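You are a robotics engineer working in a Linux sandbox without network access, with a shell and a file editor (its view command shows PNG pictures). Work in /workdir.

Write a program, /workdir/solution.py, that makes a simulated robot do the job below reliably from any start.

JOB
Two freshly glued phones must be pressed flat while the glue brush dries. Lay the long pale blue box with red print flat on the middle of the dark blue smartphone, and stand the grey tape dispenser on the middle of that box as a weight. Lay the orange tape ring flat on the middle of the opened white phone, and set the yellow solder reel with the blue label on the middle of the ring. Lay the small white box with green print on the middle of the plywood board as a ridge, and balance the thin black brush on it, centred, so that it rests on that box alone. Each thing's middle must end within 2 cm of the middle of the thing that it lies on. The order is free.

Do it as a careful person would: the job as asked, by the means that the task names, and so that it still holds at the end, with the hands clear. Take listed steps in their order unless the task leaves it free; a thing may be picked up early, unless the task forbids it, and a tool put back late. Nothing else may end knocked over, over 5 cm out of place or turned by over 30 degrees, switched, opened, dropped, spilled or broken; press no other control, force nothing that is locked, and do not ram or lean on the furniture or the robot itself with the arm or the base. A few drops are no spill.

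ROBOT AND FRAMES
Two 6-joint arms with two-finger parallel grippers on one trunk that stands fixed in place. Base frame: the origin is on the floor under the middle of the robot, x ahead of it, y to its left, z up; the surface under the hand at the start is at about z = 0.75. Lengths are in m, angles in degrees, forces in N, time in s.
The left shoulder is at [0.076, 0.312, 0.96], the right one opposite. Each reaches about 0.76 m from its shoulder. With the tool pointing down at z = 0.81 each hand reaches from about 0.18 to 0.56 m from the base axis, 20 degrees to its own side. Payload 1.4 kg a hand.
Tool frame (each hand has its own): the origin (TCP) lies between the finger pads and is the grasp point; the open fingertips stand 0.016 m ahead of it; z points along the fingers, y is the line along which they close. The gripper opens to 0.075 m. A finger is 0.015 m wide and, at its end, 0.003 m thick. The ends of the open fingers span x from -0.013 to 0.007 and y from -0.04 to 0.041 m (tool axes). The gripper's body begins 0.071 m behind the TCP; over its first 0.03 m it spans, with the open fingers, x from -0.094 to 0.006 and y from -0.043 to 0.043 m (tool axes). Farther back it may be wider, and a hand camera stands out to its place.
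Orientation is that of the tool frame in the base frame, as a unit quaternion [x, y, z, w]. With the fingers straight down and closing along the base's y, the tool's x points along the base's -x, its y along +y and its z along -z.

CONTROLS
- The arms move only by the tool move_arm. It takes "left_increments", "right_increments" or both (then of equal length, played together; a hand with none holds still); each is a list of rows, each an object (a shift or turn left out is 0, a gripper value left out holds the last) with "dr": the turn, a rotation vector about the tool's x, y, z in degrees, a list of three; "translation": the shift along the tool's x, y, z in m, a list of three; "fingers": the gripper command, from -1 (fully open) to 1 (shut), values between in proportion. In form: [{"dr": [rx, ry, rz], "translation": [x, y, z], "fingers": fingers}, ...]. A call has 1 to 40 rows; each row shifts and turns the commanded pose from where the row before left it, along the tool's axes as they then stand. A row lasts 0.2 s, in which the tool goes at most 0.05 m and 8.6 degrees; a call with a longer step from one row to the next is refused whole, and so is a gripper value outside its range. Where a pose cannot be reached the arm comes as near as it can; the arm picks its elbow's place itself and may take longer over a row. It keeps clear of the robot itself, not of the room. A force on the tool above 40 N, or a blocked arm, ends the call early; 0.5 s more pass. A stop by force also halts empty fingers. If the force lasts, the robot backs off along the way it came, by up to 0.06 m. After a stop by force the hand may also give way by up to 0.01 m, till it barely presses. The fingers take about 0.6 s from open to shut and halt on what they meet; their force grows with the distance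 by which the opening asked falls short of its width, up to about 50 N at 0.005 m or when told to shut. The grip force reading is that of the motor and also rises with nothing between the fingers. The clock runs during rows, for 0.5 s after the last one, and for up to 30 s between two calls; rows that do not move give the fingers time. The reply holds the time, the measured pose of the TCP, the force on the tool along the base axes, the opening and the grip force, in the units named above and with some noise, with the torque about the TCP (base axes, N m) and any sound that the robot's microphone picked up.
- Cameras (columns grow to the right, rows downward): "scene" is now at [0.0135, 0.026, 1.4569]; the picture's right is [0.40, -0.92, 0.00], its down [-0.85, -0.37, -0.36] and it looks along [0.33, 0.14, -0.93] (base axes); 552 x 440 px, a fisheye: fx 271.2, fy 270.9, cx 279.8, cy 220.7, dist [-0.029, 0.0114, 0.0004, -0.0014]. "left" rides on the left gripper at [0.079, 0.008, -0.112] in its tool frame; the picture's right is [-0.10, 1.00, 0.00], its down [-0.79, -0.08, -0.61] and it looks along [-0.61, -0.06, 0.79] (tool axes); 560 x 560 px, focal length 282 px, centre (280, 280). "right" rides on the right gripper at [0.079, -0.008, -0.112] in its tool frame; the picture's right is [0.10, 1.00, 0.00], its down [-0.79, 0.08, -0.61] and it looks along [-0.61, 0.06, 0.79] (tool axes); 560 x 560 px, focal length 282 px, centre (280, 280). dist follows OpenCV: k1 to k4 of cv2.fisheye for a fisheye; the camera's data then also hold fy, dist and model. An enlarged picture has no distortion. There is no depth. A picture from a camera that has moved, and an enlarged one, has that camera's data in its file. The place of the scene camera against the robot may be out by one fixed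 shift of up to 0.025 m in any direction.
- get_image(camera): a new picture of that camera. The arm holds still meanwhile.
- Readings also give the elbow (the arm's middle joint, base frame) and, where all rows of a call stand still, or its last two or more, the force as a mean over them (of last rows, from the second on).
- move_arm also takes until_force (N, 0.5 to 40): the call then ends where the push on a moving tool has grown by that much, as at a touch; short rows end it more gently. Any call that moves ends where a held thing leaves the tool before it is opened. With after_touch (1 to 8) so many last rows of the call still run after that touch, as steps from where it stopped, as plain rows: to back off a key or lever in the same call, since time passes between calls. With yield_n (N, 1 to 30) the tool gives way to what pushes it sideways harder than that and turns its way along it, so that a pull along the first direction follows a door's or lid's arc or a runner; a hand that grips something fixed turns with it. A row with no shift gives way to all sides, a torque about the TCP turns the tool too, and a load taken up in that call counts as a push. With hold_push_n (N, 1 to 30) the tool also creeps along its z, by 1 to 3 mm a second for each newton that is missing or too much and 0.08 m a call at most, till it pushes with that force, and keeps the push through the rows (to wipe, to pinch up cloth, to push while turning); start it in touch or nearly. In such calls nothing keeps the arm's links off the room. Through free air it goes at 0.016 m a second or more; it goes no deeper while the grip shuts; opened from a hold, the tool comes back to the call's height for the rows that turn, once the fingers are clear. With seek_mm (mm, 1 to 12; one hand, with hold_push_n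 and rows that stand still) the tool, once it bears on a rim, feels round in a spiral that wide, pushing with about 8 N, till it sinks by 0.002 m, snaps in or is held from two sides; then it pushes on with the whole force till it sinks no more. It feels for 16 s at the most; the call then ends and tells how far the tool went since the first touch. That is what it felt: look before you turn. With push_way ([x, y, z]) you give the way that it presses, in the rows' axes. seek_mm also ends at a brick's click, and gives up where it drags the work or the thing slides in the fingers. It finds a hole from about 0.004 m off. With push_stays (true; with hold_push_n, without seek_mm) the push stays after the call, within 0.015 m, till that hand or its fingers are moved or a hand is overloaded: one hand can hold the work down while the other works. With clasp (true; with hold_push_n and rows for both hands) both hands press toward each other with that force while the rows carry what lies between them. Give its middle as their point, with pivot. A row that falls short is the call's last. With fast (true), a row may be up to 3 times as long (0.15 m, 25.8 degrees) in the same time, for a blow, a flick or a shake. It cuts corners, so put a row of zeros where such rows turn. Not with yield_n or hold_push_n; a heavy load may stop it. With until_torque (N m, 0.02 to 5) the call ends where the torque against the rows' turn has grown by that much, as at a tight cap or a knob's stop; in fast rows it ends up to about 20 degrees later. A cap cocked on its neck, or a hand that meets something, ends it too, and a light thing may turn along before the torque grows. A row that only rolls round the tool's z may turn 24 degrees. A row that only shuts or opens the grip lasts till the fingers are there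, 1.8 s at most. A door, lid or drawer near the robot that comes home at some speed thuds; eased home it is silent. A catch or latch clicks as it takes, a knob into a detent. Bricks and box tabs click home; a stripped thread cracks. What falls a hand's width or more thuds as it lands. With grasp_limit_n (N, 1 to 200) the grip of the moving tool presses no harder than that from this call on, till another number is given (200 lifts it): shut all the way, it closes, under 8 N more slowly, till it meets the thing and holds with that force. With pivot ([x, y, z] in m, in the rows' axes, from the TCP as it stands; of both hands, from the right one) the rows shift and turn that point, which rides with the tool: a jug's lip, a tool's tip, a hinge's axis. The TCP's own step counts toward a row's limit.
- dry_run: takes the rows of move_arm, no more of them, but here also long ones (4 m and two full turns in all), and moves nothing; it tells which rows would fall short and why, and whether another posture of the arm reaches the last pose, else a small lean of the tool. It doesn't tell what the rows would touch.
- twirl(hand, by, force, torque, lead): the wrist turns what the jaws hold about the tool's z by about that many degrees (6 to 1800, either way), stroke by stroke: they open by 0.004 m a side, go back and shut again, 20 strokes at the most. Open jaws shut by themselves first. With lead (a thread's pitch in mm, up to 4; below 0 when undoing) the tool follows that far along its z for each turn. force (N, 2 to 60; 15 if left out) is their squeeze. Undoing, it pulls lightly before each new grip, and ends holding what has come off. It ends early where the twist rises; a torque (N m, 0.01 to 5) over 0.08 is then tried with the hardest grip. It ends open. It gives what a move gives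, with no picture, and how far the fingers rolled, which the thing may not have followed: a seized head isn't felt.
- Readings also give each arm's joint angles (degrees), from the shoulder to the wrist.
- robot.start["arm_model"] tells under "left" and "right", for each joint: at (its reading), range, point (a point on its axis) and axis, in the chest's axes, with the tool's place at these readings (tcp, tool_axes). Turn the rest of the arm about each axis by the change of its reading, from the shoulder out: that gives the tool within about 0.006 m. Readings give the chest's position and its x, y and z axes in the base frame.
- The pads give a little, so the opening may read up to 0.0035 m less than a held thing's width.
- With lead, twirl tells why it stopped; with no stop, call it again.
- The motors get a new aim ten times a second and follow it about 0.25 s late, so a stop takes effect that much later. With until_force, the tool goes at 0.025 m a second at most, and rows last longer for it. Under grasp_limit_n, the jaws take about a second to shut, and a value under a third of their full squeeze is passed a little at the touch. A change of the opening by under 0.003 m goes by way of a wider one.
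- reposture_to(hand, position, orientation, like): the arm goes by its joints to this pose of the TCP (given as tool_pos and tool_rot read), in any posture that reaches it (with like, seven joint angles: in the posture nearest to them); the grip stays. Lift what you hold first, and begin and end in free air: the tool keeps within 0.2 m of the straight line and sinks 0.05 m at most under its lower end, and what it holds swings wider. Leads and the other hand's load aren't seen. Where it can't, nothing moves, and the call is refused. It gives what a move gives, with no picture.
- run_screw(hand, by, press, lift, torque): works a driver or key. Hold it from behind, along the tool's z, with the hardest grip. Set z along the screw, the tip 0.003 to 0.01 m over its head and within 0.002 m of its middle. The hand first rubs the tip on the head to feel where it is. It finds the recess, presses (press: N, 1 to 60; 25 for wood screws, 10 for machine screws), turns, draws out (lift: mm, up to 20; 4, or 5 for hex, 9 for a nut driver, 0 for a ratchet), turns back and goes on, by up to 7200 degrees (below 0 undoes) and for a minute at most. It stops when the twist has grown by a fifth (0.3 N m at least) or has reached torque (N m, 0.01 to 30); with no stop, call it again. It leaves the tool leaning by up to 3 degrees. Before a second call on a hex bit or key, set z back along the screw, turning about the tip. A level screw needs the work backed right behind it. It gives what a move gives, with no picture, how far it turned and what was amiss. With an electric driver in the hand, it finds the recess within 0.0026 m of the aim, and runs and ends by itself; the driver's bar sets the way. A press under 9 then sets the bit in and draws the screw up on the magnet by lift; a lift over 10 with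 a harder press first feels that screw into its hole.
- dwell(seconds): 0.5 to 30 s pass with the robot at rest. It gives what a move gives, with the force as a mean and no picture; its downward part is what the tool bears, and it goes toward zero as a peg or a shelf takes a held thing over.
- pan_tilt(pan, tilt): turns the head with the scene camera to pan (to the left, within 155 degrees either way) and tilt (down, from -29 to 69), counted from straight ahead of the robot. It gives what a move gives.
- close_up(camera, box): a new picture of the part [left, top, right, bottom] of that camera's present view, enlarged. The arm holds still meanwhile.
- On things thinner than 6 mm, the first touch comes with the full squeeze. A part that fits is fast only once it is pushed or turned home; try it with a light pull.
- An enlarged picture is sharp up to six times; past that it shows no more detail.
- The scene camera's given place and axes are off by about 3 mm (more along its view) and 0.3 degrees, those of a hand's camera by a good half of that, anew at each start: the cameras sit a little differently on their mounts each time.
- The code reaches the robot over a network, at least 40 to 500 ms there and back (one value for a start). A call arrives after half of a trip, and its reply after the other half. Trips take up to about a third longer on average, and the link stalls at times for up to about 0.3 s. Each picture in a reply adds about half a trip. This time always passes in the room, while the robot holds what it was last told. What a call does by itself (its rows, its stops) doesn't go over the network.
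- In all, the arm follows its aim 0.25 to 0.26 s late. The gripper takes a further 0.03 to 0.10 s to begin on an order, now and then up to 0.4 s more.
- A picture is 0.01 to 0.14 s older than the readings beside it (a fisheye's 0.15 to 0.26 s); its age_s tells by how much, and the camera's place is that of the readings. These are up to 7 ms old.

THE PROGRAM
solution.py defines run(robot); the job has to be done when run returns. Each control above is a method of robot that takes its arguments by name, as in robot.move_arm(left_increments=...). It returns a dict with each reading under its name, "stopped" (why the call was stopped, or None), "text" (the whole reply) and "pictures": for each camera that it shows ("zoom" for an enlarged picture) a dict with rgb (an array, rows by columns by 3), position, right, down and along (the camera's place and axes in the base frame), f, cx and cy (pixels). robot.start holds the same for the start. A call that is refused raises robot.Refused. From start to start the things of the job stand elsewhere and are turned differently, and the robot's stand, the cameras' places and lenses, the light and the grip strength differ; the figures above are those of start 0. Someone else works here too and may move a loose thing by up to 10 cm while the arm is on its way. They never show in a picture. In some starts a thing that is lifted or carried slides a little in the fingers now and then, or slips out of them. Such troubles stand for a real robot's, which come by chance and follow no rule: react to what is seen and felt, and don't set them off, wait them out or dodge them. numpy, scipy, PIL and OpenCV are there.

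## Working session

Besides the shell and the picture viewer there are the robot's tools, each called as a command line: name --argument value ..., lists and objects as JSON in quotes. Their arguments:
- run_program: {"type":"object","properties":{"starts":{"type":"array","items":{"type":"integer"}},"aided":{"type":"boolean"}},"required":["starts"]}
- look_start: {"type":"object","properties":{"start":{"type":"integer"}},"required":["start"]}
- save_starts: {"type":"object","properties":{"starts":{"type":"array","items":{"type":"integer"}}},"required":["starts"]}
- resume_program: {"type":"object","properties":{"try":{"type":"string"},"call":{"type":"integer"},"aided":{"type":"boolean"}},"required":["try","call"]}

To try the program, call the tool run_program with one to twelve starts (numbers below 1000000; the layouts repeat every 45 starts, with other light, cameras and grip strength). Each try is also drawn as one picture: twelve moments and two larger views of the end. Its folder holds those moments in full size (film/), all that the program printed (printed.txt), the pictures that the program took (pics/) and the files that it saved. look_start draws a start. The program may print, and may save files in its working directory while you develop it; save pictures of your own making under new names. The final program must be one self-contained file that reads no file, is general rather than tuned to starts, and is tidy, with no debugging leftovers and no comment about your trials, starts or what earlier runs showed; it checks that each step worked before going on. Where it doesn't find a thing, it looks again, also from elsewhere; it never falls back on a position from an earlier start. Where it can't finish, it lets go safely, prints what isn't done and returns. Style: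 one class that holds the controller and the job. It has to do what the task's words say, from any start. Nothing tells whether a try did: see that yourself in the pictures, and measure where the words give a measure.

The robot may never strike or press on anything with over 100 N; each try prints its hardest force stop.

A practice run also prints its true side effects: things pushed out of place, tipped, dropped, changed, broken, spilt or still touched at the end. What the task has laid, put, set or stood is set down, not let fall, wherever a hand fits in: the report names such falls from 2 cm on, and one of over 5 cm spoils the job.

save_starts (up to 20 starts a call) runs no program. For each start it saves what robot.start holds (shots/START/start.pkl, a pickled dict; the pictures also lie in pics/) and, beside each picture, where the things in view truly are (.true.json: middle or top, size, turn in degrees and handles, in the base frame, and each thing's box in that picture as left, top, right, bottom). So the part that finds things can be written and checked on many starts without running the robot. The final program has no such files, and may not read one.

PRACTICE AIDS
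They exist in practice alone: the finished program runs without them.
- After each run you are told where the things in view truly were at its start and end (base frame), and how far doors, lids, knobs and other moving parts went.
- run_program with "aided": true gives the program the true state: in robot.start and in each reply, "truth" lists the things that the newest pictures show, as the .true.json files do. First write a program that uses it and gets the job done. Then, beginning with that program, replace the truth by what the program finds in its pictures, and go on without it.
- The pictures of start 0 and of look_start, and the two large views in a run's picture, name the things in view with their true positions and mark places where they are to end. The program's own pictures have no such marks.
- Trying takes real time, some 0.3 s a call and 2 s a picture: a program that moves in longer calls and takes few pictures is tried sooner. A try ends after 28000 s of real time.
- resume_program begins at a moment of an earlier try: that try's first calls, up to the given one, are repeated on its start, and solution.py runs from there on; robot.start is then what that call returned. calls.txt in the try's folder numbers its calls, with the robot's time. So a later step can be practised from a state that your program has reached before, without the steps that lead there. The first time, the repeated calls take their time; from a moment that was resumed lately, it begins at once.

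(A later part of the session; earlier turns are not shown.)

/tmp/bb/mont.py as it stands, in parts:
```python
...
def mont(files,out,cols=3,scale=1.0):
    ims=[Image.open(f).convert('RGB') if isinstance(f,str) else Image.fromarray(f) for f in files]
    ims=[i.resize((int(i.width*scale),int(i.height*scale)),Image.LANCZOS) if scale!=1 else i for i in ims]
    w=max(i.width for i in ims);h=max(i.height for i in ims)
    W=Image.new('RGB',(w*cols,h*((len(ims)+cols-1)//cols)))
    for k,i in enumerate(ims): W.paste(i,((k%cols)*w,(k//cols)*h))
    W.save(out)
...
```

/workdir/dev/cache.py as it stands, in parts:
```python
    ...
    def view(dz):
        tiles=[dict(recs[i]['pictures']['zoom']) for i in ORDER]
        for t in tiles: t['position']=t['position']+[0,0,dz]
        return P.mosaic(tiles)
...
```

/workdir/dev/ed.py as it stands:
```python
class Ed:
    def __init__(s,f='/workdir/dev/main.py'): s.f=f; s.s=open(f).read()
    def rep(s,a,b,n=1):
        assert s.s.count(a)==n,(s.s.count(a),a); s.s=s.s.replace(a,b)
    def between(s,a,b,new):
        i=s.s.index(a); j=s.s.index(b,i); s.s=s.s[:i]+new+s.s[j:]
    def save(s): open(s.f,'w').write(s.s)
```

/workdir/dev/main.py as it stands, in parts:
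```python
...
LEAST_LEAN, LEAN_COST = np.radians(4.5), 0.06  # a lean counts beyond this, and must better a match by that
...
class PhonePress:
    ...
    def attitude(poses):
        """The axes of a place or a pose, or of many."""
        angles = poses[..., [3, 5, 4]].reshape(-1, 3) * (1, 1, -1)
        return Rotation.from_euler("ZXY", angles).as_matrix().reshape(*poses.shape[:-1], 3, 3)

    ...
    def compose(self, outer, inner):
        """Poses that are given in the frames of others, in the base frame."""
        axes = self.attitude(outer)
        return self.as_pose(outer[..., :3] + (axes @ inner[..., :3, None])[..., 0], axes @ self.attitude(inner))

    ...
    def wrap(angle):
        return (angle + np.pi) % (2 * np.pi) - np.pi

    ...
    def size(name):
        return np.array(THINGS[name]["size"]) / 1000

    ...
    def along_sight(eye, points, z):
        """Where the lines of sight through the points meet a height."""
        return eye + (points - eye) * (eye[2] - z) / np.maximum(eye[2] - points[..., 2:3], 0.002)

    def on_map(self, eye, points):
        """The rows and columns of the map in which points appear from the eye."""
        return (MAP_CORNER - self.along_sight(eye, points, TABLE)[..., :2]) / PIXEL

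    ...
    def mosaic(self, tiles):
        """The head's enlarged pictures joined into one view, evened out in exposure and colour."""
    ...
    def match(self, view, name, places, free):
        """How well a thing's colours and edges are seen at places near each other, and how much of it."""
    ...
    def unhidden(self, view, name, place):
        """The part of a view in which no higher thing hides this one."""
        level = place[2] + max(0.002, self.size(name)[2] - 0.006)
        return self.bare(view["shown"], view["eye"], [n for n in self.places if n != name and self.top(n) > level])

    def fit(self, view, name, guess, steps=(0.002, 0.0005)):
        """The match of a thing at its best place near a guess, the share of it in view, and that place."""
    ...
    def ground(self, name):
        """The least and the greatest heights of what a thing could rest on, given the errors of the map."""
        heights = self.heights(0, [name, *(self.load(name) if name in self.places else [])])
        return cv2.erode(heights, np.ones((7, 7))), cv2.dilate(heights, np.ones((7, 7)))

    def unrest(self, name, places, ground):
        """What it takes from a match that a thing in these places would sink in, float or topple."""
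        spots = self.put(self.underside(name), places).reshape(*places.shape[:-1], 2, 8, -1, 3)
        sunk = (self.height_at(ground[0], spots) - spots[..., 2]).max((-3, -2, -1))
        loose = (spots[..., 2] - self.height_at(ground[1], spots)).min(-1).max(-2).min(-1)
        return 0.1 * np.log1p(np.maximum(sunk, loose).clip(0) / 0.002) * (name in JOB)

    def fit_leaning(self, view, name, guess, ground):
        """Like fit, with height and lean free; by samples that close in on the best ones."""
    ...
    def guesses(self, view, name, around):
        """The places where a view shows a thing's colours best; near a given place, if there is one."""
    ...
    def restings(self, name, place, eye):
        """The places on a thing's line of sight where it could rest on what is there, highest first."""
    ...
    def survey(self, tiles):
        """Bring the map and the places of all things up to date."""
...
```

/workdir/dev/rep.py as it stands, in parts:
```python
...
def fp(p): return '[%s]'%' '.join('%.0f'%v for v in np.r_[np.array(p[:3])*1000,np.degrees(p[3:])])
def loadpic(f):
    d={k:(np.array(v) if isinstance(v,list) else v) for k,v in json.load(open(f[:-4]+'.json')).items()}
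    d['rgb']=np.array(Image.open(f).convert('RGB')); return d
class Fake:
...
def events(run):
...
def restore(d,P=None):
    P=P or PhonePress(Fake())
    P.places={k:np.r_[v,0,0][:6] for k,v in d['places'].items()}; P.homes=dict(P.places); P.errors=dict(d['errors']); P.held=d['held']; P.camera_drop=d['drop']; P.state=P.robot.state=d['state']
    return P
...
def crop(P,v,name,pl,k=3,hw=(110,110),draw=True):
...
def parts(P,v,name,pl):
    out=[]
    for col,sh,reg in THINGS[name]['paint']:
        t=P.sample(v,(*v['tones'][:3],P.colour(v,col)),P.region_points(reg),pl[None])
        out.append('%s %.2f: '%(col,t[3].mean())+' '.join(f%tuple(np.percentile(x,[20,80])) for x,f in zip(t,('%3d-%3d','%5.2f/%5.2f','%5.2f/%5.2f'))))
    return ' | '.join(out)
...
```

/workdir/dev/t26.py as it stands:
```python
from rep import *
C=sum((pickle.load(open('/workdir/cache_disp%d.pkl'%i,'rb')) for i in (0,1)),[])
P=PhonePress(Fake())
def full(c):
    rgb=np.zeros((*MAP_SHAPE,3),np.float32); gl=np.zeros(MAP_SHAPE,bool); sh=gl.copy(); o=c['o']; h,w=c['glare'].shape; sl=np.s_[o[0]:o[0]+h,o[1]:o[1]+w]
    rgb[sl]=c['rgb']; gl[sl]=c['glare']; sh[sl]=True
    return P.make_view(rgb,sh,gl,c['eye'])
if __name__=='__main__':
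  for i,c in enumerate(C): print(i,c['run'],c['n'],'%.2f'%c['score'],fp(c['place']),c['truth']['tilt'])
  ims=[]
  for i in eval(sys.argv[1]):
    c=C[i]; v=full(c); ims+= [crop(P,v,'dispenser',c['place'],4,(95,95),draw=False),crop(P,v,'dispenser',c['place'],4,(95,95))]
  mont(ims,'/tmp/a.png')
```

View /tmp/a.png

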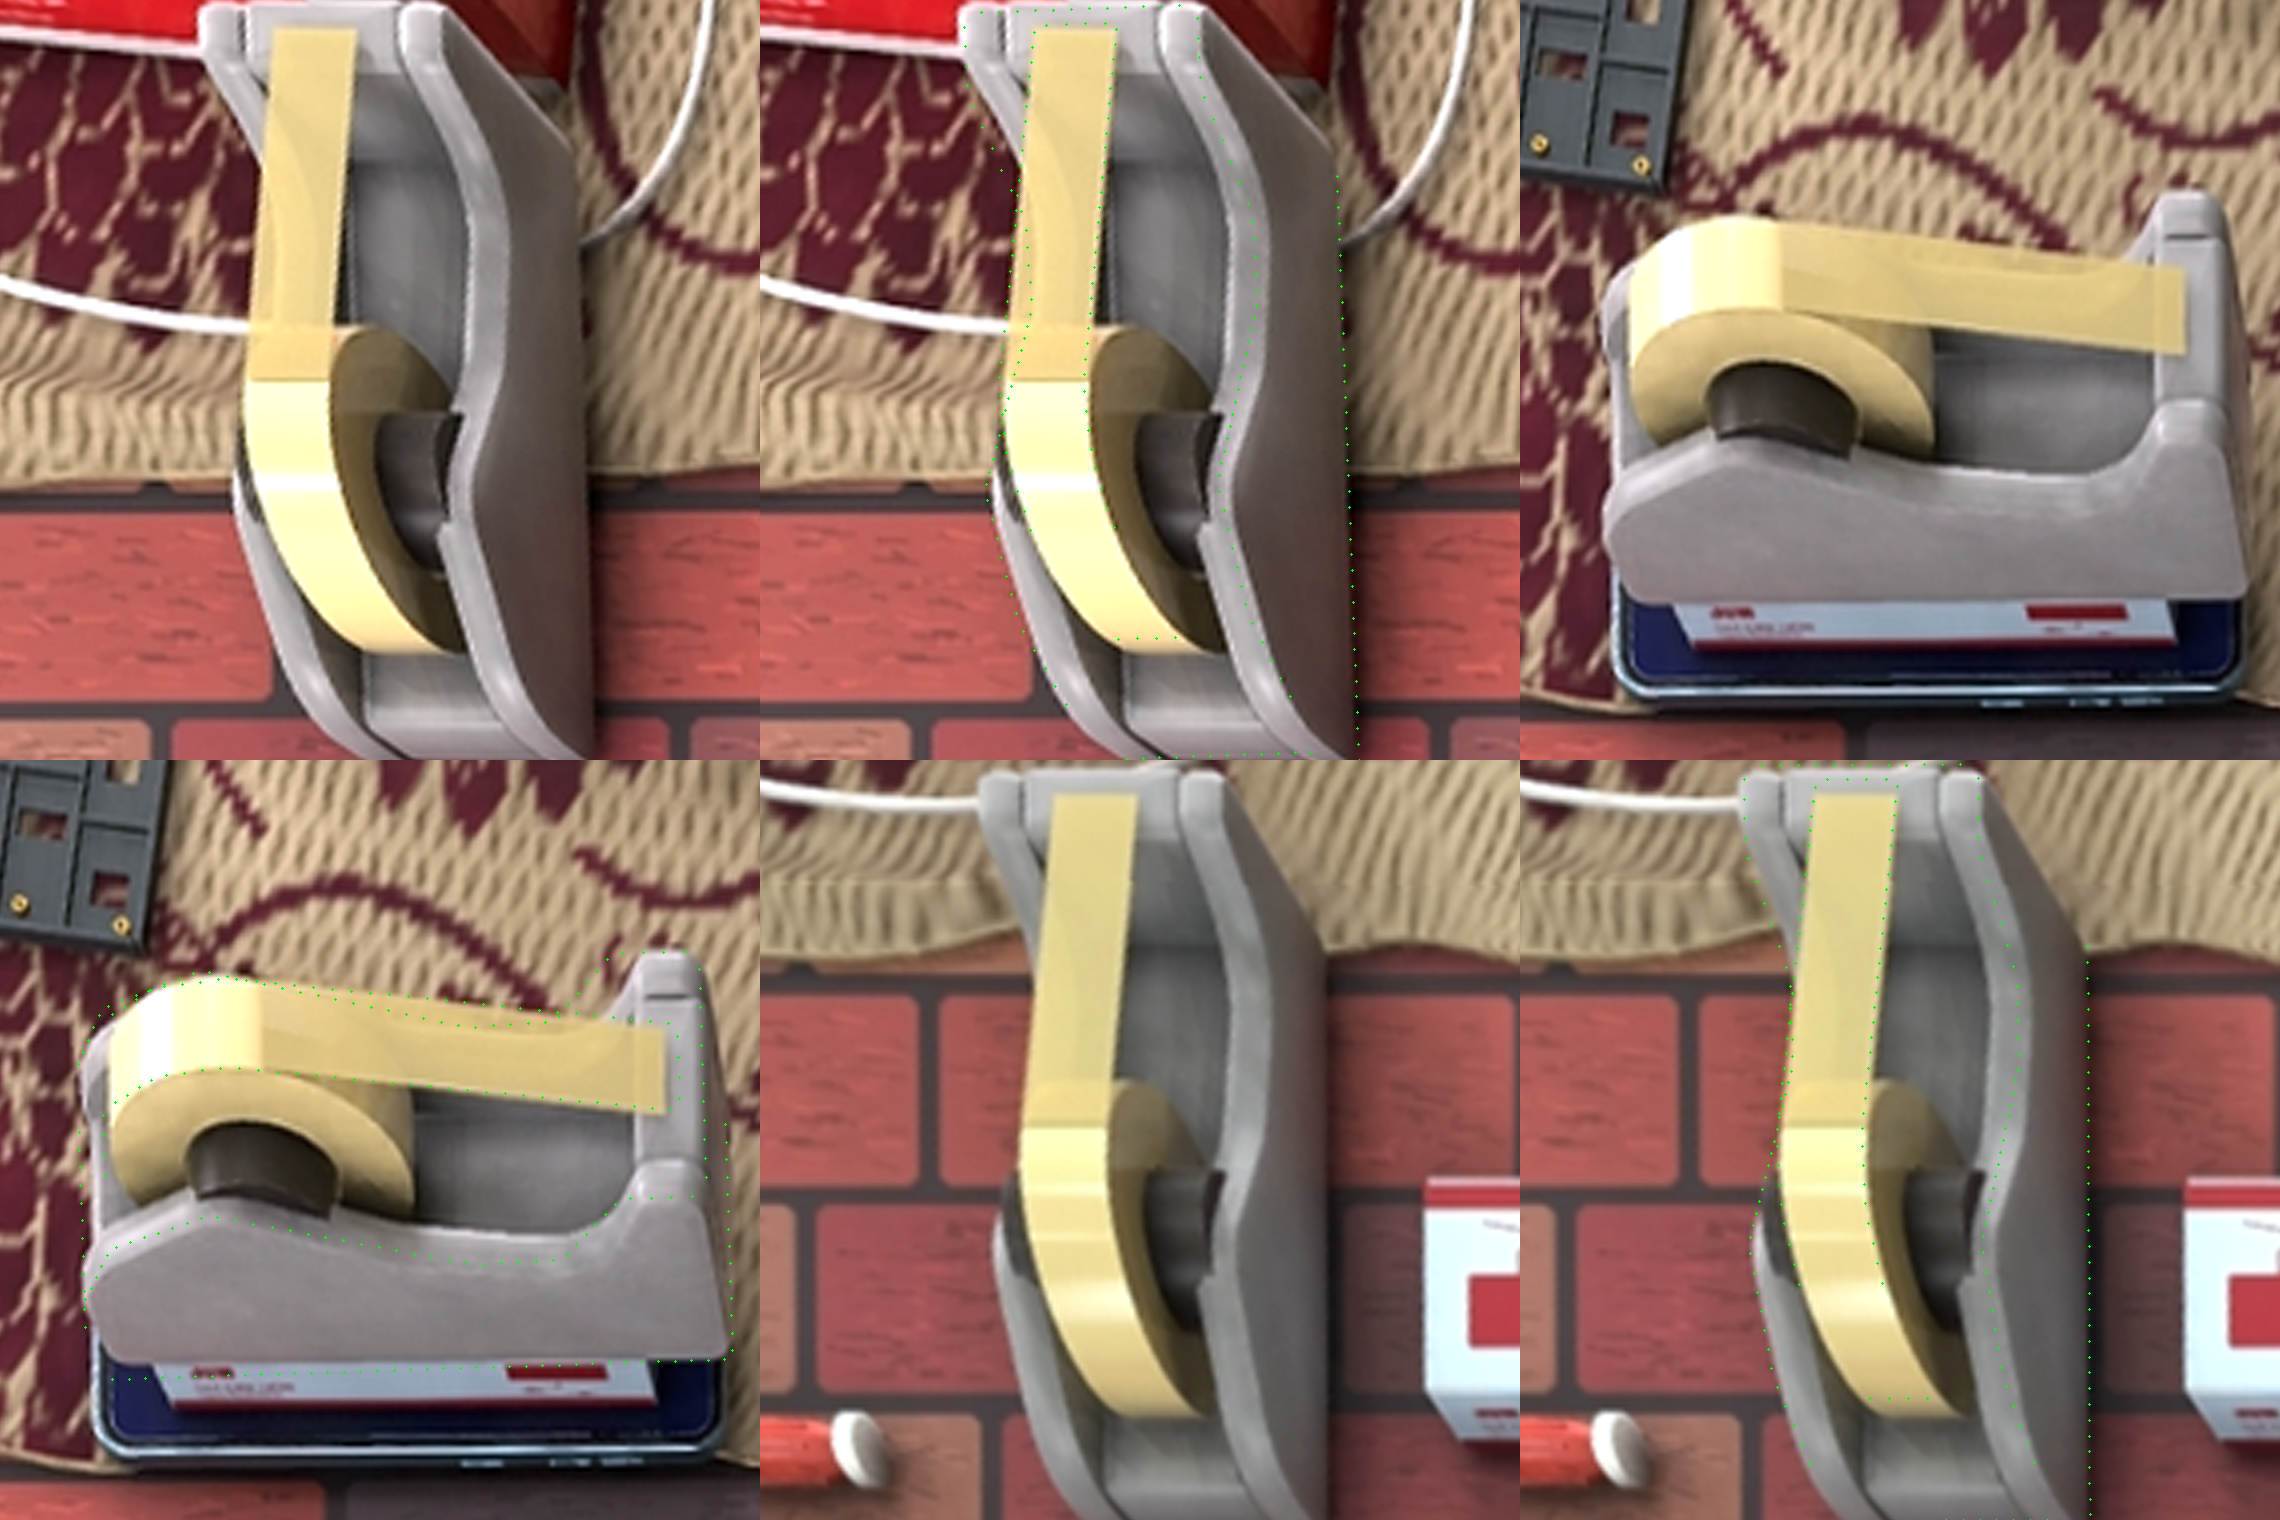

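```bash
cd /workdir/dev; export OMP_NUM_THREADS=1; cat > t27.py <<'EOF'
from t26 import *
V=[];PL=[];keep=[]
for i,c in enumerate(C):
    if c['truth']['tilt']>2: continue
    v=full(c); o=c['o']; h,w=c['glare'].shape
    V.append(dict(eye=v['eye'],o=o,edges=[e[o[0]:o[0]+h,o[1]:o[1]+w].copy() for e in v['edges']]))
    pl=c['place'].copy(); pl[3]=np.radians(c['truth']['yaw']+180); pl[:2]=c['truth']['centre'][:2]+c['off']; PL.append(pl); keep.append(i)
print([ (round(np.degrees(P.wrap(C[i]['place'][3]-p[3]))), *((C[i]['place'][:2]-p[:2])*1000).round().astype(int).tolist()) for i,p in zip(keep,PL)])
def pts(lines):
    p,w=[],[]
    for line in lines:
        line=np.array(line)/1000
        for a,b in zip(line,line[1:]):
            n=max(1,round(np.linalg.norm(b-a)/.004)); p.append(a+(b-a)*(np.arange(n)[:,None]+.5)/n); w.append(np.tile((b-a)/np.linalg.norm(b-a),(n,1)))
    return np.concatenate(p),np.concatenate(w)
AT=None
def edge(k,p,w,pl,at=None):
    v=V[k]; at=P.attitude(pl) if at is None else at
    s,e=(P.on_map(v['eye'],q@at.T+pl[:3]) for q in (p,p+.001*w)); ang=2*np.arctan2(*(e-s).T[::-1]); sp=np.ascontiguousarray((s-v['o'])[None,:,::-1],np.float32)
    a,b=(cv2.remap(im,sp,None,cv2.INTER_LINEAR)[0] for im in v['edges'])
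    return -(a*np.cos(ang)+b*np.sin(ang))
def sym(line): return [[(x,y*s,z) for x,y,z in line] for s in (-1,1)]
def mean(lines):
    p,w=pts(lines); return np.mean([edge(k,p,w,PL[k],AT[k]).mean() for k in range(len(V))])
model={'outer':[[-74,28,20],[-60,27,40],[-38,26,51],[-10,26,40],[20,27,33],[42,27,34],[56,26,53],[72,26,53]],
 'inner':[[-72,20,24],[-60,20,42],[-38,20,52],[-10,20,41],[20,20,34],[42,20,35],[56,20,53],[72,20,53]],
 'tape':[[-60,9.5,45],[-54,9.5,61],[-41,9.5,70],[-24,9.5,72],[69,9.5,55]],
 'roll':[[-24,9.5,72],[-10,9.5,66],[0,9.5,53],[3,9.5,38]],
 'hub':[[-47,9.5,45],[-41,9.5,56],[-29,9.5,60],[-17,9.5,55],[-12,9.5,45]],
 'foot':[[-72,29,0],[72,29,0]]}
cross=[[-76,25,10],[-62,9,37],[70,9,55],[75,25,53],[-22,9,72],[62,15,53]]
def cl(c): return [[(c[0],-c[1],c[2]),(c[0],c[1],c[2])]]
for it in range(5):
    AT=[P.attitude(p) for p in PL]
    for n,line in model.items():
        for rep_ in range(2):
          for i in range(len(line)):
            for ax in ((0,1,2) if 0<i<len(line)-1 else (1,2)):
                if n=='foot' and ax==2: continue
                best=None
                for d in (0,-1,1,-2,2) if ax!=1 else (0,-.5,.5,-1,1):
                    l=[list(q) for q in line]; l[i][ax]+=d
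                    if n in('tape','roll','hub') and ax==1:
                        for q in l: q[1]=l[i][1]
                    s=mean(sym(l))-1e-4*abs(d)
                    if best is None or s>best[0]: best=(s,l)
                line=model[n]=best[1]
    for j,c in enumerate(cross):
        cross[j]=max(([c[0]+a,c[1],c[2]+b] for a in range(-2,3) for b in range(-2,3)),key=lambda c:mean(cl(c)))
    p,w=pts(sum([sym(l) for l in model.values()]+[cl(c) for c in cross],[]))
    for k in range(len(V)):
        g=np.mgrid[-2:3,-2:3,0:1,-1:2,0:1,0:1].reshape(6,-1).T*(.0006,.0006,0,.008,0,0)
        PL[k]=max(PL[k]+g,key=lambda pl:edge(k,p,w,pl).mean())
    AT=[P.attitude(p) for p in PL]
    print(it,{n:round(mean(sym(l)),3) for n,l in model.items()},[round(mean(cl(c)),2) for c in cross],flush=True)
for n,l in model.items(): print(n,l,[round(mean(sym(l[i:i+2])),2) for i in range(len(l)-1)])
print(cross)
print([ (round(np.degrees(P.wrap(np.radians(C[i]['truth']['yaw']+180)-p[3]))), *((C[i]['truth']['centre'][:2]+C[i]['off']-p[:2])*1000).round().astype(int).tolist()) for i,p in zip(keep,PL)])
EOF
time python3 t27.py
```

```text
[(2, -1, 1), (0, -1, -2), (0, 0, -1), (0, 0, 4), (0, 0, 1), (0, 0, 2), (1, -1, 1), (1, -3, 2), (0, 1, 1), (1, -2, 1), (0, 0, 0), (1, 1, 1), (0, 1, 0), (0, 1, 6), (-1, 1, 2), (0, -1, 0), (0, 0, -1), (0, 2, 2), (0, 1, 1), (0, 0, -1), (0, 0, -1), (0, 1, 2), (0, 1, 0), (0, -1, -1), (1, 0, 0), (0, 3, -2), (-1, 2, -2), (1, 2, 3), (0, 2, 0), (0, 2, -1), (0, 1, 0), (0, 0, 0), (0, 1, 7), (-1, 2, 1), (0, 1, 1), (1, 1, 1), (0, 0, 5), (0, 0, 2), (1, -2, 2), (0, 2, 1), (0, 3, 1), (0, 1, 1), (0, -1, 4), (0, 0, 1), (2, -1, -2), (1, -1, 0), (0, 1, 2), (0, -4, 1), (0, -1, 1), (0, -3, 4), (1, 2, 3), (1, 1, 5), (0, 3, 2), (0, 0, 1)]
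0 {'outer': np.float64(0.275), 'inner': np.float64(0.268), 'tape': np.float64(0.431), 'roll': np.float64(0.209), 'hub': np.float64(0.231), 'foot': np.float64(0.251)} [np.float64(0.47), np.float64(0.46), np.float64(0.42), np.float64(0.39), np.float64(0.24), np.float64(-0.02)]
1 {'outer': np.float64(0.323), 'inner': np.float64(0.306), 'tape': np.float64(0.484), 'roll': np.float64(0.276), 'hub': np.float64(0.294), 'foot': np.float64(0.264)} [np.float64(0.49), np.float64(0.48), np.float64(0.51), np.float64(0.45), np.float64(0.29), np.float64(0.04)]
2 {'outer': np.float64(0.349), 'inner': np.float64(0.327), 'tape': np.float64(0.506), 'roll': np.float64(0.288), 'hub': np.float64(0.312), 'foot': np.float64(0.27)} [np.float64(0.51), np.float64(0.49), np.float64(0.52), np.float64(0.45), np.float64(0.3), np.float64(0.05)]
3 {'outer': np.float64(0.358), 'inner': np.float64(0.334), 'tape': np.float64(0.516), 'roll': np.float64(0.292), 'hub': np.float64(0.316), 'foot': np.float64(0.273)} [np.float64(0.51), np.float64(0.5), np.float64(0.52), np.float64(0.45), np.float64(0.3), np.float64(0.06)]
4 {'outer': np.float64(0.368), 'inner': np.float64(0.338), 'tape': np.float64(0.518), 'roll': np.float64(0.293), 'hub': np.float64(0.316), 'foot': np.float64(0.274)} [np.float64(0.51), np.float64(0.5), np.float64(0.51), np.float64(0.45), np.float64(0.3), np.float64(0.06)]
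outer [[-74, 28.0, 26], [-60, 28.0, 39], [-36, 28.0, 51], [-9, 29.5, 44], [24, 31.0, 36], [48, 28.5, 34], [60, 28.5, 54], [72, 28.0, 56]] [np.float64(0.48), np.float64(0.54), np.float64(0.33), np.float64(0.23), np.float64(0.28), np.float64(0.37), np.float64(0.38)]
inner [[-72, 17.5, 28], [-59, 19.0, 41], [-42, 23.5, 55], [-12, 21.0, 43], [28, 18.0, 31], [45, 20.0, 36], [59, 19.0, 52], [72, 19.5, 52]] [np.float64(0.44), np.float64(0.42), np.float64(0.33), np.float64(0.3), np.float64(0.33), np.float64(0.3), np.float64(0.21)]
tape [[-60, 9.5, 48], [-54, 9.5, 61], [-42, 9.5, 70], [-24, 9.5, 73], [69, 9.5, 56]] [np.float64(0.51), np.float64(0.63), np.float64(0.6), np.float64(0.48)]
roll [[-24, 9.5, 73], [-6, 9.5, 69], [4, 9.5, 51], [3, 9.5, 46]] [np.float64(0.46), np.float64(0.16), np.float64(0.14)]
hub [[-47, 9.5, 44], [-36, 9.5, 55], [-26, 9.5, 57], [-17, 9.5, 54], [-12, 9.5, 48]] [np.float64(0.32), np.float64(0.33), np.float64(0.27), np.float64(0.34)]
foot [[-72, 26.5, 0], [72, 26.5, 0]] [np.float64(0.27)]
[[-76, 25, 9], [-62, 9, 37], [73, 9, 56], [73, 25, 56], [-20, 9, 72], [58, 15, 46]]
[(-1, 2, 1), (0, 0, 2), (0, 1, 1), (0, 2, -2), (0, 0, 0), (0, 2, -2), (0, 1, 0), (0, 1, -2), (0, 1, 0), (0, 1, -1), (0, 1, 0), (0, -1, -1), (0, 1, 1), (0, -1, -5), (0, 0, -1), (0, 1, 1), (0, 1, 1), (0, -2, -1), (0, 0, 0), (0, -1, 1), (0, 1, 1), (0, -1, -2), (0, 1, 1), (0, 1, 1), (0, 1, 1), (0, -2, 2), (0, -1, 2), (0, -2, -3), (0, -1, 1), (0, -2, 1), (0, 0, 1), (-1, 1, -1), (0, 0, -5), (0, -1, -1), (0, 0, -1), (0, 0, -1), (0, 1, -4), (0, 1, -2), (0, 1, -2), (0, -1, -1), (0, -3, -1), (0, -1, 1), (0, 1, -3), (0, 1, 0), (0, 0, 3), (0, 2, 2), (0, 0, -1), (0, 4, -1), (0, 2, -1), (0, 1, -4), (0, -1, -1), (0, -2, -4), (0, -2, -2), (0, 0, 0)]
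real	0m17.349s
user	0m16.987s
sys	0m0.225s
```

```bash
cd /workdir/dev; export OMP_NUM_THREADS=1; cp main.py main_v8a.py; python3 - <<'EOF'
from ed import Ed
e=Ed()
e.between("        lines=[[(-72, 27 * s, 24)",'    "reel": dict(','''        lines=[[(x, y * side, z) for x, y, z in line] for side in (-1, 1) for line in (
            [(-74, 28, 26), (-60, 28, 39), (-36, 28, 51), (-9, 29, 44), (24, 29, 35), (48, 29, 34), (60, 28, 54)],
            [(-72, 18, 28), (-59, 19, 41), (-42, 22, 54), (-12, 21, 43), (28, 19, 32), (45, 20, 36), (59, 19, 52)],
            [(-60, 9.5, 48), (-54, 9.5, 61), (-42, 9.5, 70), (-24, 9.5, 73), (71, 9.5, 56)],
            [(-76, 0, 9), (-76, 25, 9)], [(-62, 0, 37), (-62, 9, 37)], [(73, 0, 56), (73, 28, 56), (60, 28, 55)])]),
''')
e.save()
EOF
cat > t28.py <<'EOF'
from t26 import *
r=[]
for i,c in enumerate(C):
    if c['truth']['tilt']>2: continue
    v=full(c); P.table_view=None; s,_,p=P.fit(v,'dispenser',c['place']); r.append((c['score'],s,np.degrees(P.wrap(p[3]-np.radians(c['truth']['yaw']+180))),*((p[:2]-c['truth']['centre'][:2]-c['off'])*1000),p[2]))
r=np.array(r)
for m in (r[:,-1]<.76,r[:,-1]>.76): print(r[m].mean(0),r[m].std(0),r[m].min(0))
c=C[1];v=full(c);p=P.fit(v,'dispenser',c['place'])[2]; print(parts(P,v,'dispenser',p))
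c=C[48];v=full(c);p=P.fit(v,'dispenser',c['place'])[2]; print(parts(P,v,'dispenser',p))
EOF
python3 t28.py; python3 t23.py 023_start252 320 dispenser "blue box"
```

```text
[ 1.59  1.65  0.12 -0.35  1.37  0.75] [0.05 0.04 0.29 1.83 2.09 0.  ] [ 1.44  1.5  -0.48 -4.73 -3.3   0.75]
[ 1.45  1.48 -0.09 -0.12 -0.07  0.78] [0.03 0.04 0.46 1.12 0.97 0.  ] [ 1.4   1.42 -1.01 -1.98 -1.86  0.78]
glossy cream 1.00: 195-260 -0.00/ 0.04  0.06/ 0.11 | glossy cream 1.00: 181-189  0.04/ 0.04  0.11/ 0.12 | grey 0.99: 115-170  0.01/ 0.01 -0.01/ 0.00 | grey 1.00: 105-154  0.01/ 0.02 -0.01/ 0.01 | grey 0.70: 100-169  0.01/ 0.04 -0.01/ 0.10
glossy cream 0.99: 187-234 -0.04/ 0.03  0.08/ 0.12 | glossy cream 1.00: 181-189  0.03/ 0.03  0.11/ 0.12 | grey 1.00: 148-198 -0.00/ 0.00 -0.00/ 0.00 | grey 1.00: 142-180 -0.00/ 0.00 -0.00/ 0.00 | grey 0.72:  91-141 -0.00/ 0.03 -0.00/ 0.09
      lean dispenser [504 204 750 333 0 0] -> [517 195 759 -42 6 -2] 1.19 seen 1.00 unrest 0.00 0.6s
      lean dispenser [515 208 750 322 0 0] -> [516 195 759 -42 5 -2] 1.20 seen 1.00 unrest 0.00 0.5s
      lean dispenser [521 202 750 323 0 0] -> [516 195 759 -42 4 -2] 1.20 seen 1.00 unrest 0.00 0.4s
      lean dispenser [510 172 783 140 0 0] -> [510 169 783 141 2 5] 1.07 seen 1.00 unrest 0.01 0.4s
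      lean dispenser [503 163 783 -60 0 0] -> [493 184 782 -37 -1 -7] 1.23 seen 1.00 unrest 0.25 0.4s
   search dispenser 1.07 [510 172 783 140 0 0] 5.2s
track dispenser False stay 0.34 best 0.38 seen 1.00 [503 163 783 -60 0 0] -> [503 163 783 -60 0 0]
track ring True stay 0.70 best 1.08 seen 0.00 [517 -99 757 230 0 0] -> [517 -99 757 230 0 0]
      lean dispenser [547 -494 750 170 0 0] -> [546 -495 750 170 0 0] 1.02 seen 0.96 unrest 0.00 0.5s
      lean dispenser [521 202 750 323 0 0] -> [516 195 759 -42 5 -2] 1.20 seen 1.00 unrest 0.00 0.5s
      lean dispenser [510 172 783 140 0 0] -> [509 169 783 142 2 5] 1.07 seen 1.00 unrest 0.01 0.5s
      lean dispenser [521 202 750 322 0 0] -> [520 194 759 -44 7 0] 1.20 seen 1.00 unrest 0.00 0.5s
   search dispenser 1.08 [521 202 750 322 0 0] 5.1s
{'blue box': ([0.506, 0.119, 0.771], 91.0, 0), 'dispenser': ([0.504, 0.19, 0.817], 126.0, 26)}
```

```bash
cd /workdir/dev; export OMP_NUM_THREADS=1; cat > /tmp/q.py <<'EOF'
import sys; sys.path.insert(0,'/workdir/dev')
from t22 import *
d=[x for x in events('023_start252') if x['n']==320 and x['tag']=='survey'][0]
P=restore(d); v=P.mosaic([loadpic(f) for f in d['files']]); print({k:fp(p) for k,p in P.places.items()})
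mont([crop(P,v,'dispenser',np.array([.516,.195,.759,-.73,0,0]),4,(130,130),draw=False)],'/tmp/a.png',1)
EOF
python3 /tmp/q.py; grep -n -A25 "^320 " ../runs/023_start252/dbg.txt | cut -c1-220 | head -50
```

```text
{'reel': '[507 -97 769 -5 0 0]', 'blue box': '[496 114 759 -269 0 0]', 'white box': '[390 -10 759 60 0 0]', 'smartphone': '[499 113 750 270 0 0]', 'white phone': '[521 -107 750 90 0 0]', 'board': '[390 -7 750 90 0 0]', 'ring': '[517 -99 757 230 0 0]', 'brush': '[388 -14 789 60 0 0]', 'dispenser': '[503 163 783 -60 0 0]'}
297:320 532.6    track dispenser False stay 0.35 seen 1.00 best 0.48 [3 9 0 6]  search 1.19 1.00 [14 38 -33 388] (9 -21)
298:320 532.6    track blue box True stay 1.26 seen 1.00 best 1.26 [0 -1 0 0] MOVED [0 -1 0 0] search 1.21 1.00 [-15 -0 0 544] (-0 -0)
299:320 532.6 SURVEY drop 12 real 716 reel [507 -97 769 -5]; blue box [496 113 759 -269]; white box [390 -10 759 60]; smartphone [499 113 750 270]; white phone [521 -107 750 90]; board [390 -7 750 90]; ring [517 -99 757 
300:320 532.6    errs reel(-15 1) blue box(0 -0) white box(0 -1) smartphone(-0 2) white phone(1 0) board(1 -1) ring(-0 -1) brush(-0 0) TRUE {'ring': 9, 'reel': 6, 'white box': 3, 'brush': 3, 'blue box': 4}
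301:320 532.6    miss {'ring': 9.1, 'reel': 1.1, 'white box': 3.3, 'brush': 2.7, 'blue box': 3.6} missing ['dispenser']
302:320 532.6    LIES dispenser [0.504, 0.19, 0.817] 126.0 26 None
303:320 532.6 LOOK AROUND left
304-321 547.2     go left [296 598 900 52 17 0] off [-1 -2 0 -1 -1 -0] calls 1 slack 3.4 F [-2.6 -3.  -0.7]
305-322 547.2   look left 127 128 [ 2.5  0.5 -0.3] [-14.1   1.    6.1] 
306-324 555.9     go left [438 338 900 6 17 0] off [-1 -0 5 0 1 0] calls 2 slack 3.8 F [-4.7  0.3 -1.6]
307-325 555.9   look left 259 260 [ 2.2 -1.4 -0.1] [-10.8  -1.4   6.7] 
308-327 565.5     go left [220 480 1000 29 0 0] off [-1 -2 1 -0 0 -1] calls 2 slack 0.4 F [-0.5 -1.  -1.7]
309-327 565.5 LOOK AROUND right
310-327 565.5 ADVANCE dispenser [515 176 783 310]
311-327 565.5   plan dispenser  blue box 0.33 left [514 177 813 310 15 0]
312-328 566.8     fingers 75 -> 74.8 0.2 [0 0 0 0 0 0]
313-330 571.1     go left [514 177 903 -50 15 0] off [3 1 4 0 0 0] calls 2 slack 1.4 F [-12.3   3.   -3. ]
314-331 571.1   look left 161 162 [ 2.1 -2.1 -0.3] [-8.  -4.2  6.6] 
315-331 571.1    track dispenser True stay 1.01 seen 0.86 best 1.28 [-4 1 0 -7] MOVED [-4 1 0 -7] search 1.29 0.85 [-7 5 0 -7] (17 -8)
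316-331 571.1   plan dispenser  blue box 0.59 left [510 177 813 303 15 0]
317-335 580.8     go left [510 177 890 -57 15 0] off [1 -1 2 -0 0 0] calls 4 slack 1.8 F [ 3.4 -0.7  0.1]
318-336 580.8   look left 153 155 [ 2.  -2.1 -0.4] [-7.8 -3.9  5.1] 
319-336 580.8    track dispenser True stay 1.30 seen 0.96 best 1.30 [-2 4 0 0]  search 1.31 1.00 [-1 -8 -24 1] (17 -8)
320-336 580.8   plan dispenser  blue box 0.34 left [510 177 813 303 15 0]
321-341 593.6     go left [510 177 814 303 15 0] off [-3 -0 -6 0 -1 -1] calls 5 slack 2.9 F [-1.6 -0.6 -0.6]
322-342 595.0     fingers 0 -> 57.8 52.2 [-0 -0 0 -0 -0 -0]
323-345 599.5     go left [507 177 828 -57 14 -1] off [-0 1 -1 -0 -0 -0] calls 2 slack 2.7 F [ 3.4 -1.3 -7.5]
324-347 602.8     go left [496 115 828 -89 14 0] off [-1 1 1 0 -0 -0] calls 2 slack 2.1 F [ 0.7  1.1 -5.7]
325-348 602.8   look left 103 104 [ 1.9 -2.4 -0.5] [-7.4 -6.1  3. ] 
326-348 602.8    track blue box True stay 0.70 seen 0.00 best 0.91 [-6 9 0 5]  search 1.03 0.62 [-12 58 0 438] (-6 -5)
327-350 609.4     go left [496 115 813 -89 14 0] off [1 -1 -1 -0 0 0] calls 2 slack 2.2 F [ 4.  -2.3 -4.1]
328-351 612.7     press [-2 1 -6 -0 0 1] F [ 6.6 -2.9  1.9]
```

View /tmp/a.png

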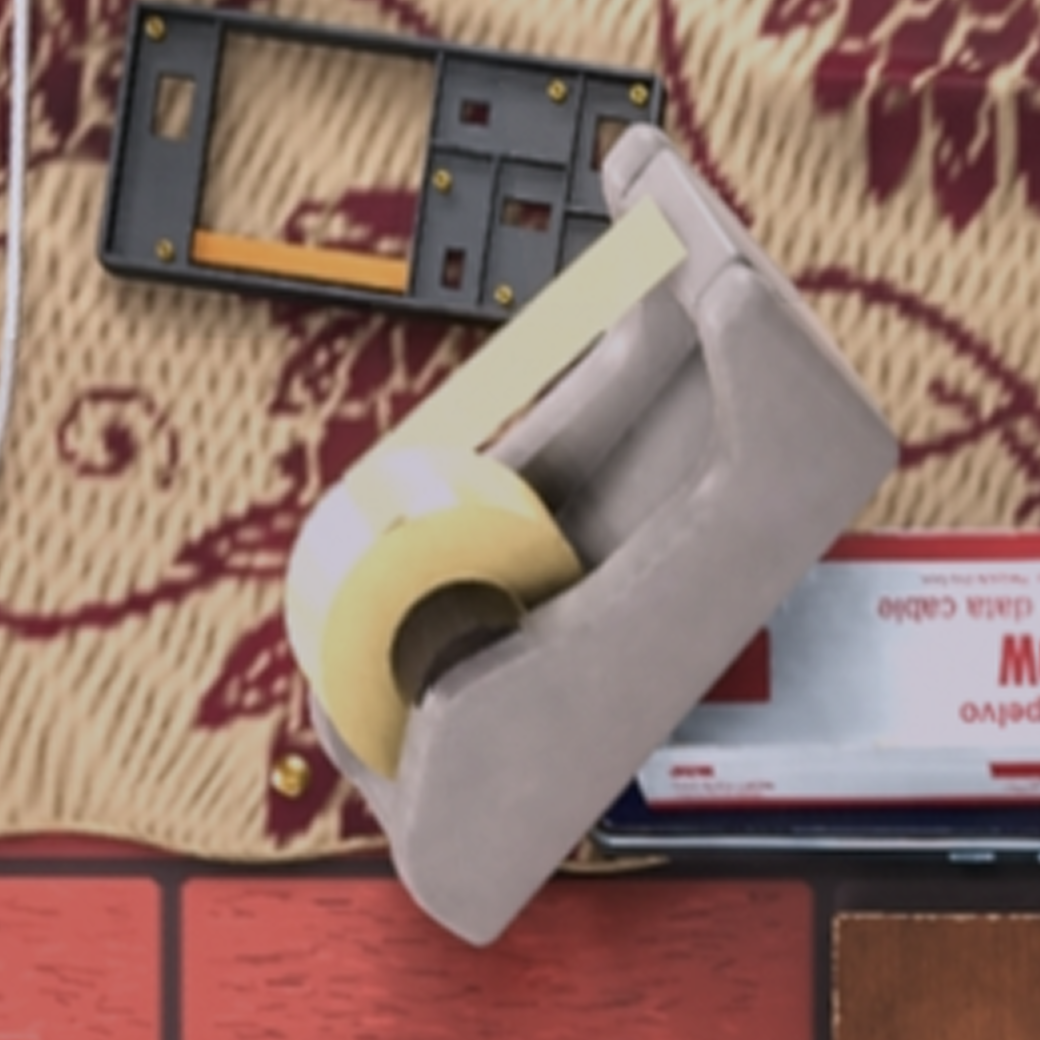

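```bash
cd /workdir/dev; export OMP_NUM_THREADS=1; cat >> /tmp/q.py <<'EOF'
P.table_view=v; g=P.ground('dispenser'); n='dispenser'
for a in range(0,360,45):
    pl=np.array([.504,.19,.817,np.radians(-54),.45*np.cos(np.radians(a)),.45*np.sin(np.radians(a))]); pl=P.compose(pl,np.array([0,0,-.036,0,0,0]))
    s,_,p=P.fit(v,n,pl); o=P.fit_leaning(v,n,p,g)
    print(a,'%.2f'%s,fp(p),'unrest %.2f'%P.unrest(n,p,g),'-> %.2f'%o[0],fp(o[2]),'%.2f'%P.unrest(n,o[2],g))
EOF
python3 /tmp/q.py
```

```text
{'reel': '[507 -97 769 -5 0 0]', 'blue box': '[496 114 759 -269 0 0]', 'white box': '[390 -10 759 60 0 0]', 'smartphone': '[499 113 750 270 0 0]', 'white phone': '[521 -107 750 90 0 0]', 'board': '[390 -7 750 90 0 0]', 'ring': '[517 -99 757 230 0 0]', 'brush': '[388 -14 789 60 0 0]', 'dispenser': '[503 163 783 -60 0 0]'}
0 1.20 [511 172 785 -60 26 -0] unrest 0.06 -> 1.33 [498 172 783 -56 19 -12] 0.00
45 1.19 [524 192 785 -50 18 18] unrest 0.26 -> 1.33 [499 173 782 -56 19 -12] 0.00
90 1.01 [523 209 785 -47 0 26] unrest 0.29 -> 1.20 [520 194 759 -44 7 -0] 0.00
135 0.90 [516 210 785 -47 -18 18] unrest 0.29 -> 1.19 [519 193 759 -44 6 -1] 0.00
180 0.56 [489 212 785 -47 -26 0] unrest 0.29 -> 1.32 [499 173 783 -55 17 -11] 0.00
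225 0.61 [479 201 785 -47 -18 -18] unrest 0.27 -> 1.33 [499 173 782 -56 19 -12] 0.00
270 1.09 [483 173 785 -47 -0 -26] unrest 0.16 -> 1.33 [499 172 782 -56 19 -12] 0.00
315 1.27 [493 170 785 -59 18 -18] unrest 0.06 -> 1.33 [499 173 782 -56 19 -12] 0.00
```

```bash
cd /workdir/dev; export OMP_NUM_THREADS=1; cat > t29.py <<'EOF'
from t22 import *
class Q(PhonePress):
    seed=0
    def fit_leaning(self, view, name, guess, ground):
        free, random = self.unhidden(view, name, guess), np.random.default_rng(self.seed); sp,N,K,IT,keep=self.cfg
        upward = np.r_[0, 0, self.size(name)[2], 0, 0, 0]
        top = self.compose(guess, upward)
        mean, spread = top, np.diag(np.square(sp))
        for _ in range(IT):
            samples = random.multivariate_normal(mean, spread, N)
            tops = samples.copy()
            tops[:, 2] = top[2]
            tops[:, :3] = self.along_sight(view["eye"], tops[:, :3], samples[:, 2:3])
            places = self.compose(tops, -upward)
            best = np.argsort(self.unrest(name, places, ground) - self.match(view, name, places, free)[0])[:K]
            mean, spread = samples[best].mean(0), keep * spread + (1-keep) * np.cov(samples[best].T)
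        place = places[best[0]]
        if np.hypot(*place[4:]) < LEAST_LEAN:
            place = min(self.restings(name, place, view["eye"]), key=lambda flat: abs(flat[2] - place[2]))
        return self.fit(view, name, place, (0.0005,))
CF=[([.005,.005,.008,.12,.2,.2],400,25,12,.25),([.005,.005,.016,.12,.25,.25],400,25,12,.25),([.006,.006,.02,.16,.25,.25],500,20,12,.3),([.004,.004,.02,.12,.25,.25],400,12,12,.35)]
for run,n,name in [('023_start252',320,'dispenser'),('023_start244',127,'reel'),('028_start7',622,'dispenser'),('028_start29',668,'dispenser'),('028_start40',139,'reel'),('028_start6',705,'dispenser')][int(sys.argv[1])::2]:
    d=[x for x in events(run) if x['n']==n and x['tag']=='survey'][0]
    P=restore(d,Q(Fake())); P.cfg=CF[0]; tiles=[loadpic(f) for f in d['files']]; old=P.places[name]
    P.survey(tiles); v=P.table_view=P.mosaic(tiles); P.places[name]=old
    g=P.ground(name); found=sorted((P.fit(v,name,x) for x in P.guesses(v,name,old)),key=lambda f:f[0]-P.unrest(name,f[2],g)); G=[f[2] for f in found[-4:]]+[old]
    print(run,n,name,d['truth'][name]['centre'],d['truth'][name]['tilt'],[fp(x) for x in G])
    for P.cfg in CF:
        o=[]
        for P.seed in range(4):
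            r=[P.fit_leaning(v,name,x,g) for x in G]; w=[x[0]-P.unrest(name,x[2],g) for x in r]; b=r[int(np.argmax(w))]
            o.append('%.2f(%d) %s'%(max(w),(np.array(w)>max(w)-.03).sum(),fp(b[2][[2,2,2,4,5]])[9:]))
        print('   ',' | '.join(o),flush=True)
EOF
(python3 t29.py 0 > /tmp/o0.txt 2>&1 &) ; python3 t29.py 1 > /tmp/o1.txt 2>&1; sleep 25; cat /tmp/o0.txt /tmp/o1.txt
```

```text
023_start252 320 dispenser [0.504, 0.19, 0.817] 26 ['[511 197 759 328 0 0]', '[515 208 750 322 0 0]', '[521 202 750 323 0 0]', '[510 172 783 140 0 0]', '[503 163 783 -60 0 0]']
    1.20(3) 759 4 -2] | 1.20(3) 759 7 0] | 1.20(3) 759 7 -0] | 1.20(3) 759 7 0]
    1.33(3) 783 19 -12] | 1.33(3) 782 19 -12] | 1.33(2) 782 19 -12] | 1.31(2) 782 16 -11]
    1.33(3) 782 19 -12] | 1.33(3) 783 19 -12] | 1.33(2) 782 18 -12] | 1.33(2) 782 19 -12]
    1.33(2) 782 19 -12] | 1.33(3) 783 19 -12] | 1.33(3) 782 19 -12] | 1.33(2) 783 19 -12]
028_start7 622 dispenser [0.56, 0.176, 0.806] 21 ['[579 191 759 200 0 0]', '[579 191 759 199 0 0]', '[551 177 759 24 0 0]', '[540 172 759 204 0 0]', '[548 157 783 15 0 0]']
    1.60(1) 772 8 -18] | 1.60(1) 772 8 -18] | 1.60(1) 772 8 -17] | 1.60(1) 772 8 -18]
    1.60(1) 772 8 -18] | 1.60(1) 772 8 -18] | 1.60(1) 772 8 -18] | 1.60(1) 772 8 -18]
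    1.60(2) 772 8 -18] | 1.60(2) 772 8 -18] | 1.60(2) 772 8 -18] | 1.60(1) 772 8 -18]
    1.60(1) 772 8 -17] | 1.60(1) 772 8 -18] | 1.60(1) 772 8 -18] | 1.60(1) 772 8 -18]
028_start40 139 reel [0.634, -0.179, 0.778] 17 ['[613 -175 757 109 0 0]', '[626 -187 757 84 0 0]', '[625 -184 757 309 0 0]', '[627 -182 757 -3 0 0]', '[626 -175 769 2 0 0]']
    1.87(2) 765 7 15] | 1.87(2) 765 7 15] | 1.87(2) 765 7 16] | 1.87(2) 765 7 15]
    1.87(2) 765 7 15] | 1.87(2) 764 7 15] | 1.87(2) 765 7 15] | 1.87(2) 765 7 16]
    1.87(2) 764 7 15] | 1.87(2) 765 7 15] | 1.87(2) 765 7 16] | 1.87(2) 765 7 16]
    1.87(2) 764 7 15] | 1.87(2) 765 7 16] | 1.87(2) 765 7 15] | 1.87(2) 765 7 16]
023_start244 127 reel [0.551, -0.157, 0.776] 14 ['[516 -145 757 160 0 0]', '[539 -159 750 333 0 0]', '[534 -157 757 333 0 0]', '[534 -152 757 6 0 0]', '[538 -154 757 0 0 0]']
    1.88(2) 762 1 14] | 1.88(3) 762 1 14] | 1.88(3) 762 1 14] | 1.88(4) 762 1 14]
    1.88(4) 762 1 13] | 1.88(2) 762 1 13] | 1.88(4) 761 1 14] | 1.88(4) 762 1 13]
    1.88(4) 762 1 13] | 1.88(4) 762 1 14] | 1.88(4) 762 1 14] | 1.88(4) 761 1 14]
    1.88(4) 762 1 14] | 1.88(3) 761 1 13] | 1.88(4) 762 1 13] | 1.88(4) 762 1 13]
028_start29 668 dispenser [0.514, 0.205, 0.805] 14 ['[516 270 750 246 0 0]', '[581 106 783 106 0 0]', '[548 209 750 322 0 0]', '[534 207 759 323 0 0]', '[545 215 750 -54 0 0]']
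    1.52(3) 770 14 -3] | 1.52(3) 770 14 -3] | 1.52(3) 770 14 -3] | 1.52(3) 770 14 -3]
    1.52(3) 770 14 -3] | 1.52(3) 770 14 -3] | 1.52(3) 770 14 -3] | 1.52(3) 770 14 -3]
    1.52(3) 770 14 -3] | 1.52(3) 770 14 -3] | 1.52(3) 770 14 -3] | 1.52(3) 770 14 -3]
    1.52(3) 770 14 -3] | 1.52(3) 770 14 -3] | 1.52(3) 770 14 -3] | 1.52(3) 770 14 -3]
028_start6 705 dispenser [0.463, 0.113, 0.794] 15 ['[459 113 750 95 0 0]', '[453 127 750 277 0 0]', '[455 119 750 274 0 0]', '[452 104 759 94 0 0]', '[478 135 783 -67 0 0]']
    1.53(2) 759 1 15] | 1.53(2) 759 1 15] | 1.53(2) 759 1 15] | 1.53(2) 759 1 15]
    1.53(2) 759 1 15] | 1.53(2) 759 1 15] | 1.53(2) 759 1 15] | 1.53(2) 759 1 15]
    1.53(2) 759 1 15] | 1.53(2) 759 1 15] | 1.53(2) 759 1 15] | 1.53(3) 759 1 15]
    1.53(2) 759 1 15] | 1.53(2) 759 1 15] | 1.53(2) 759 1 15] | 1.53(2) 759 1 15]
```

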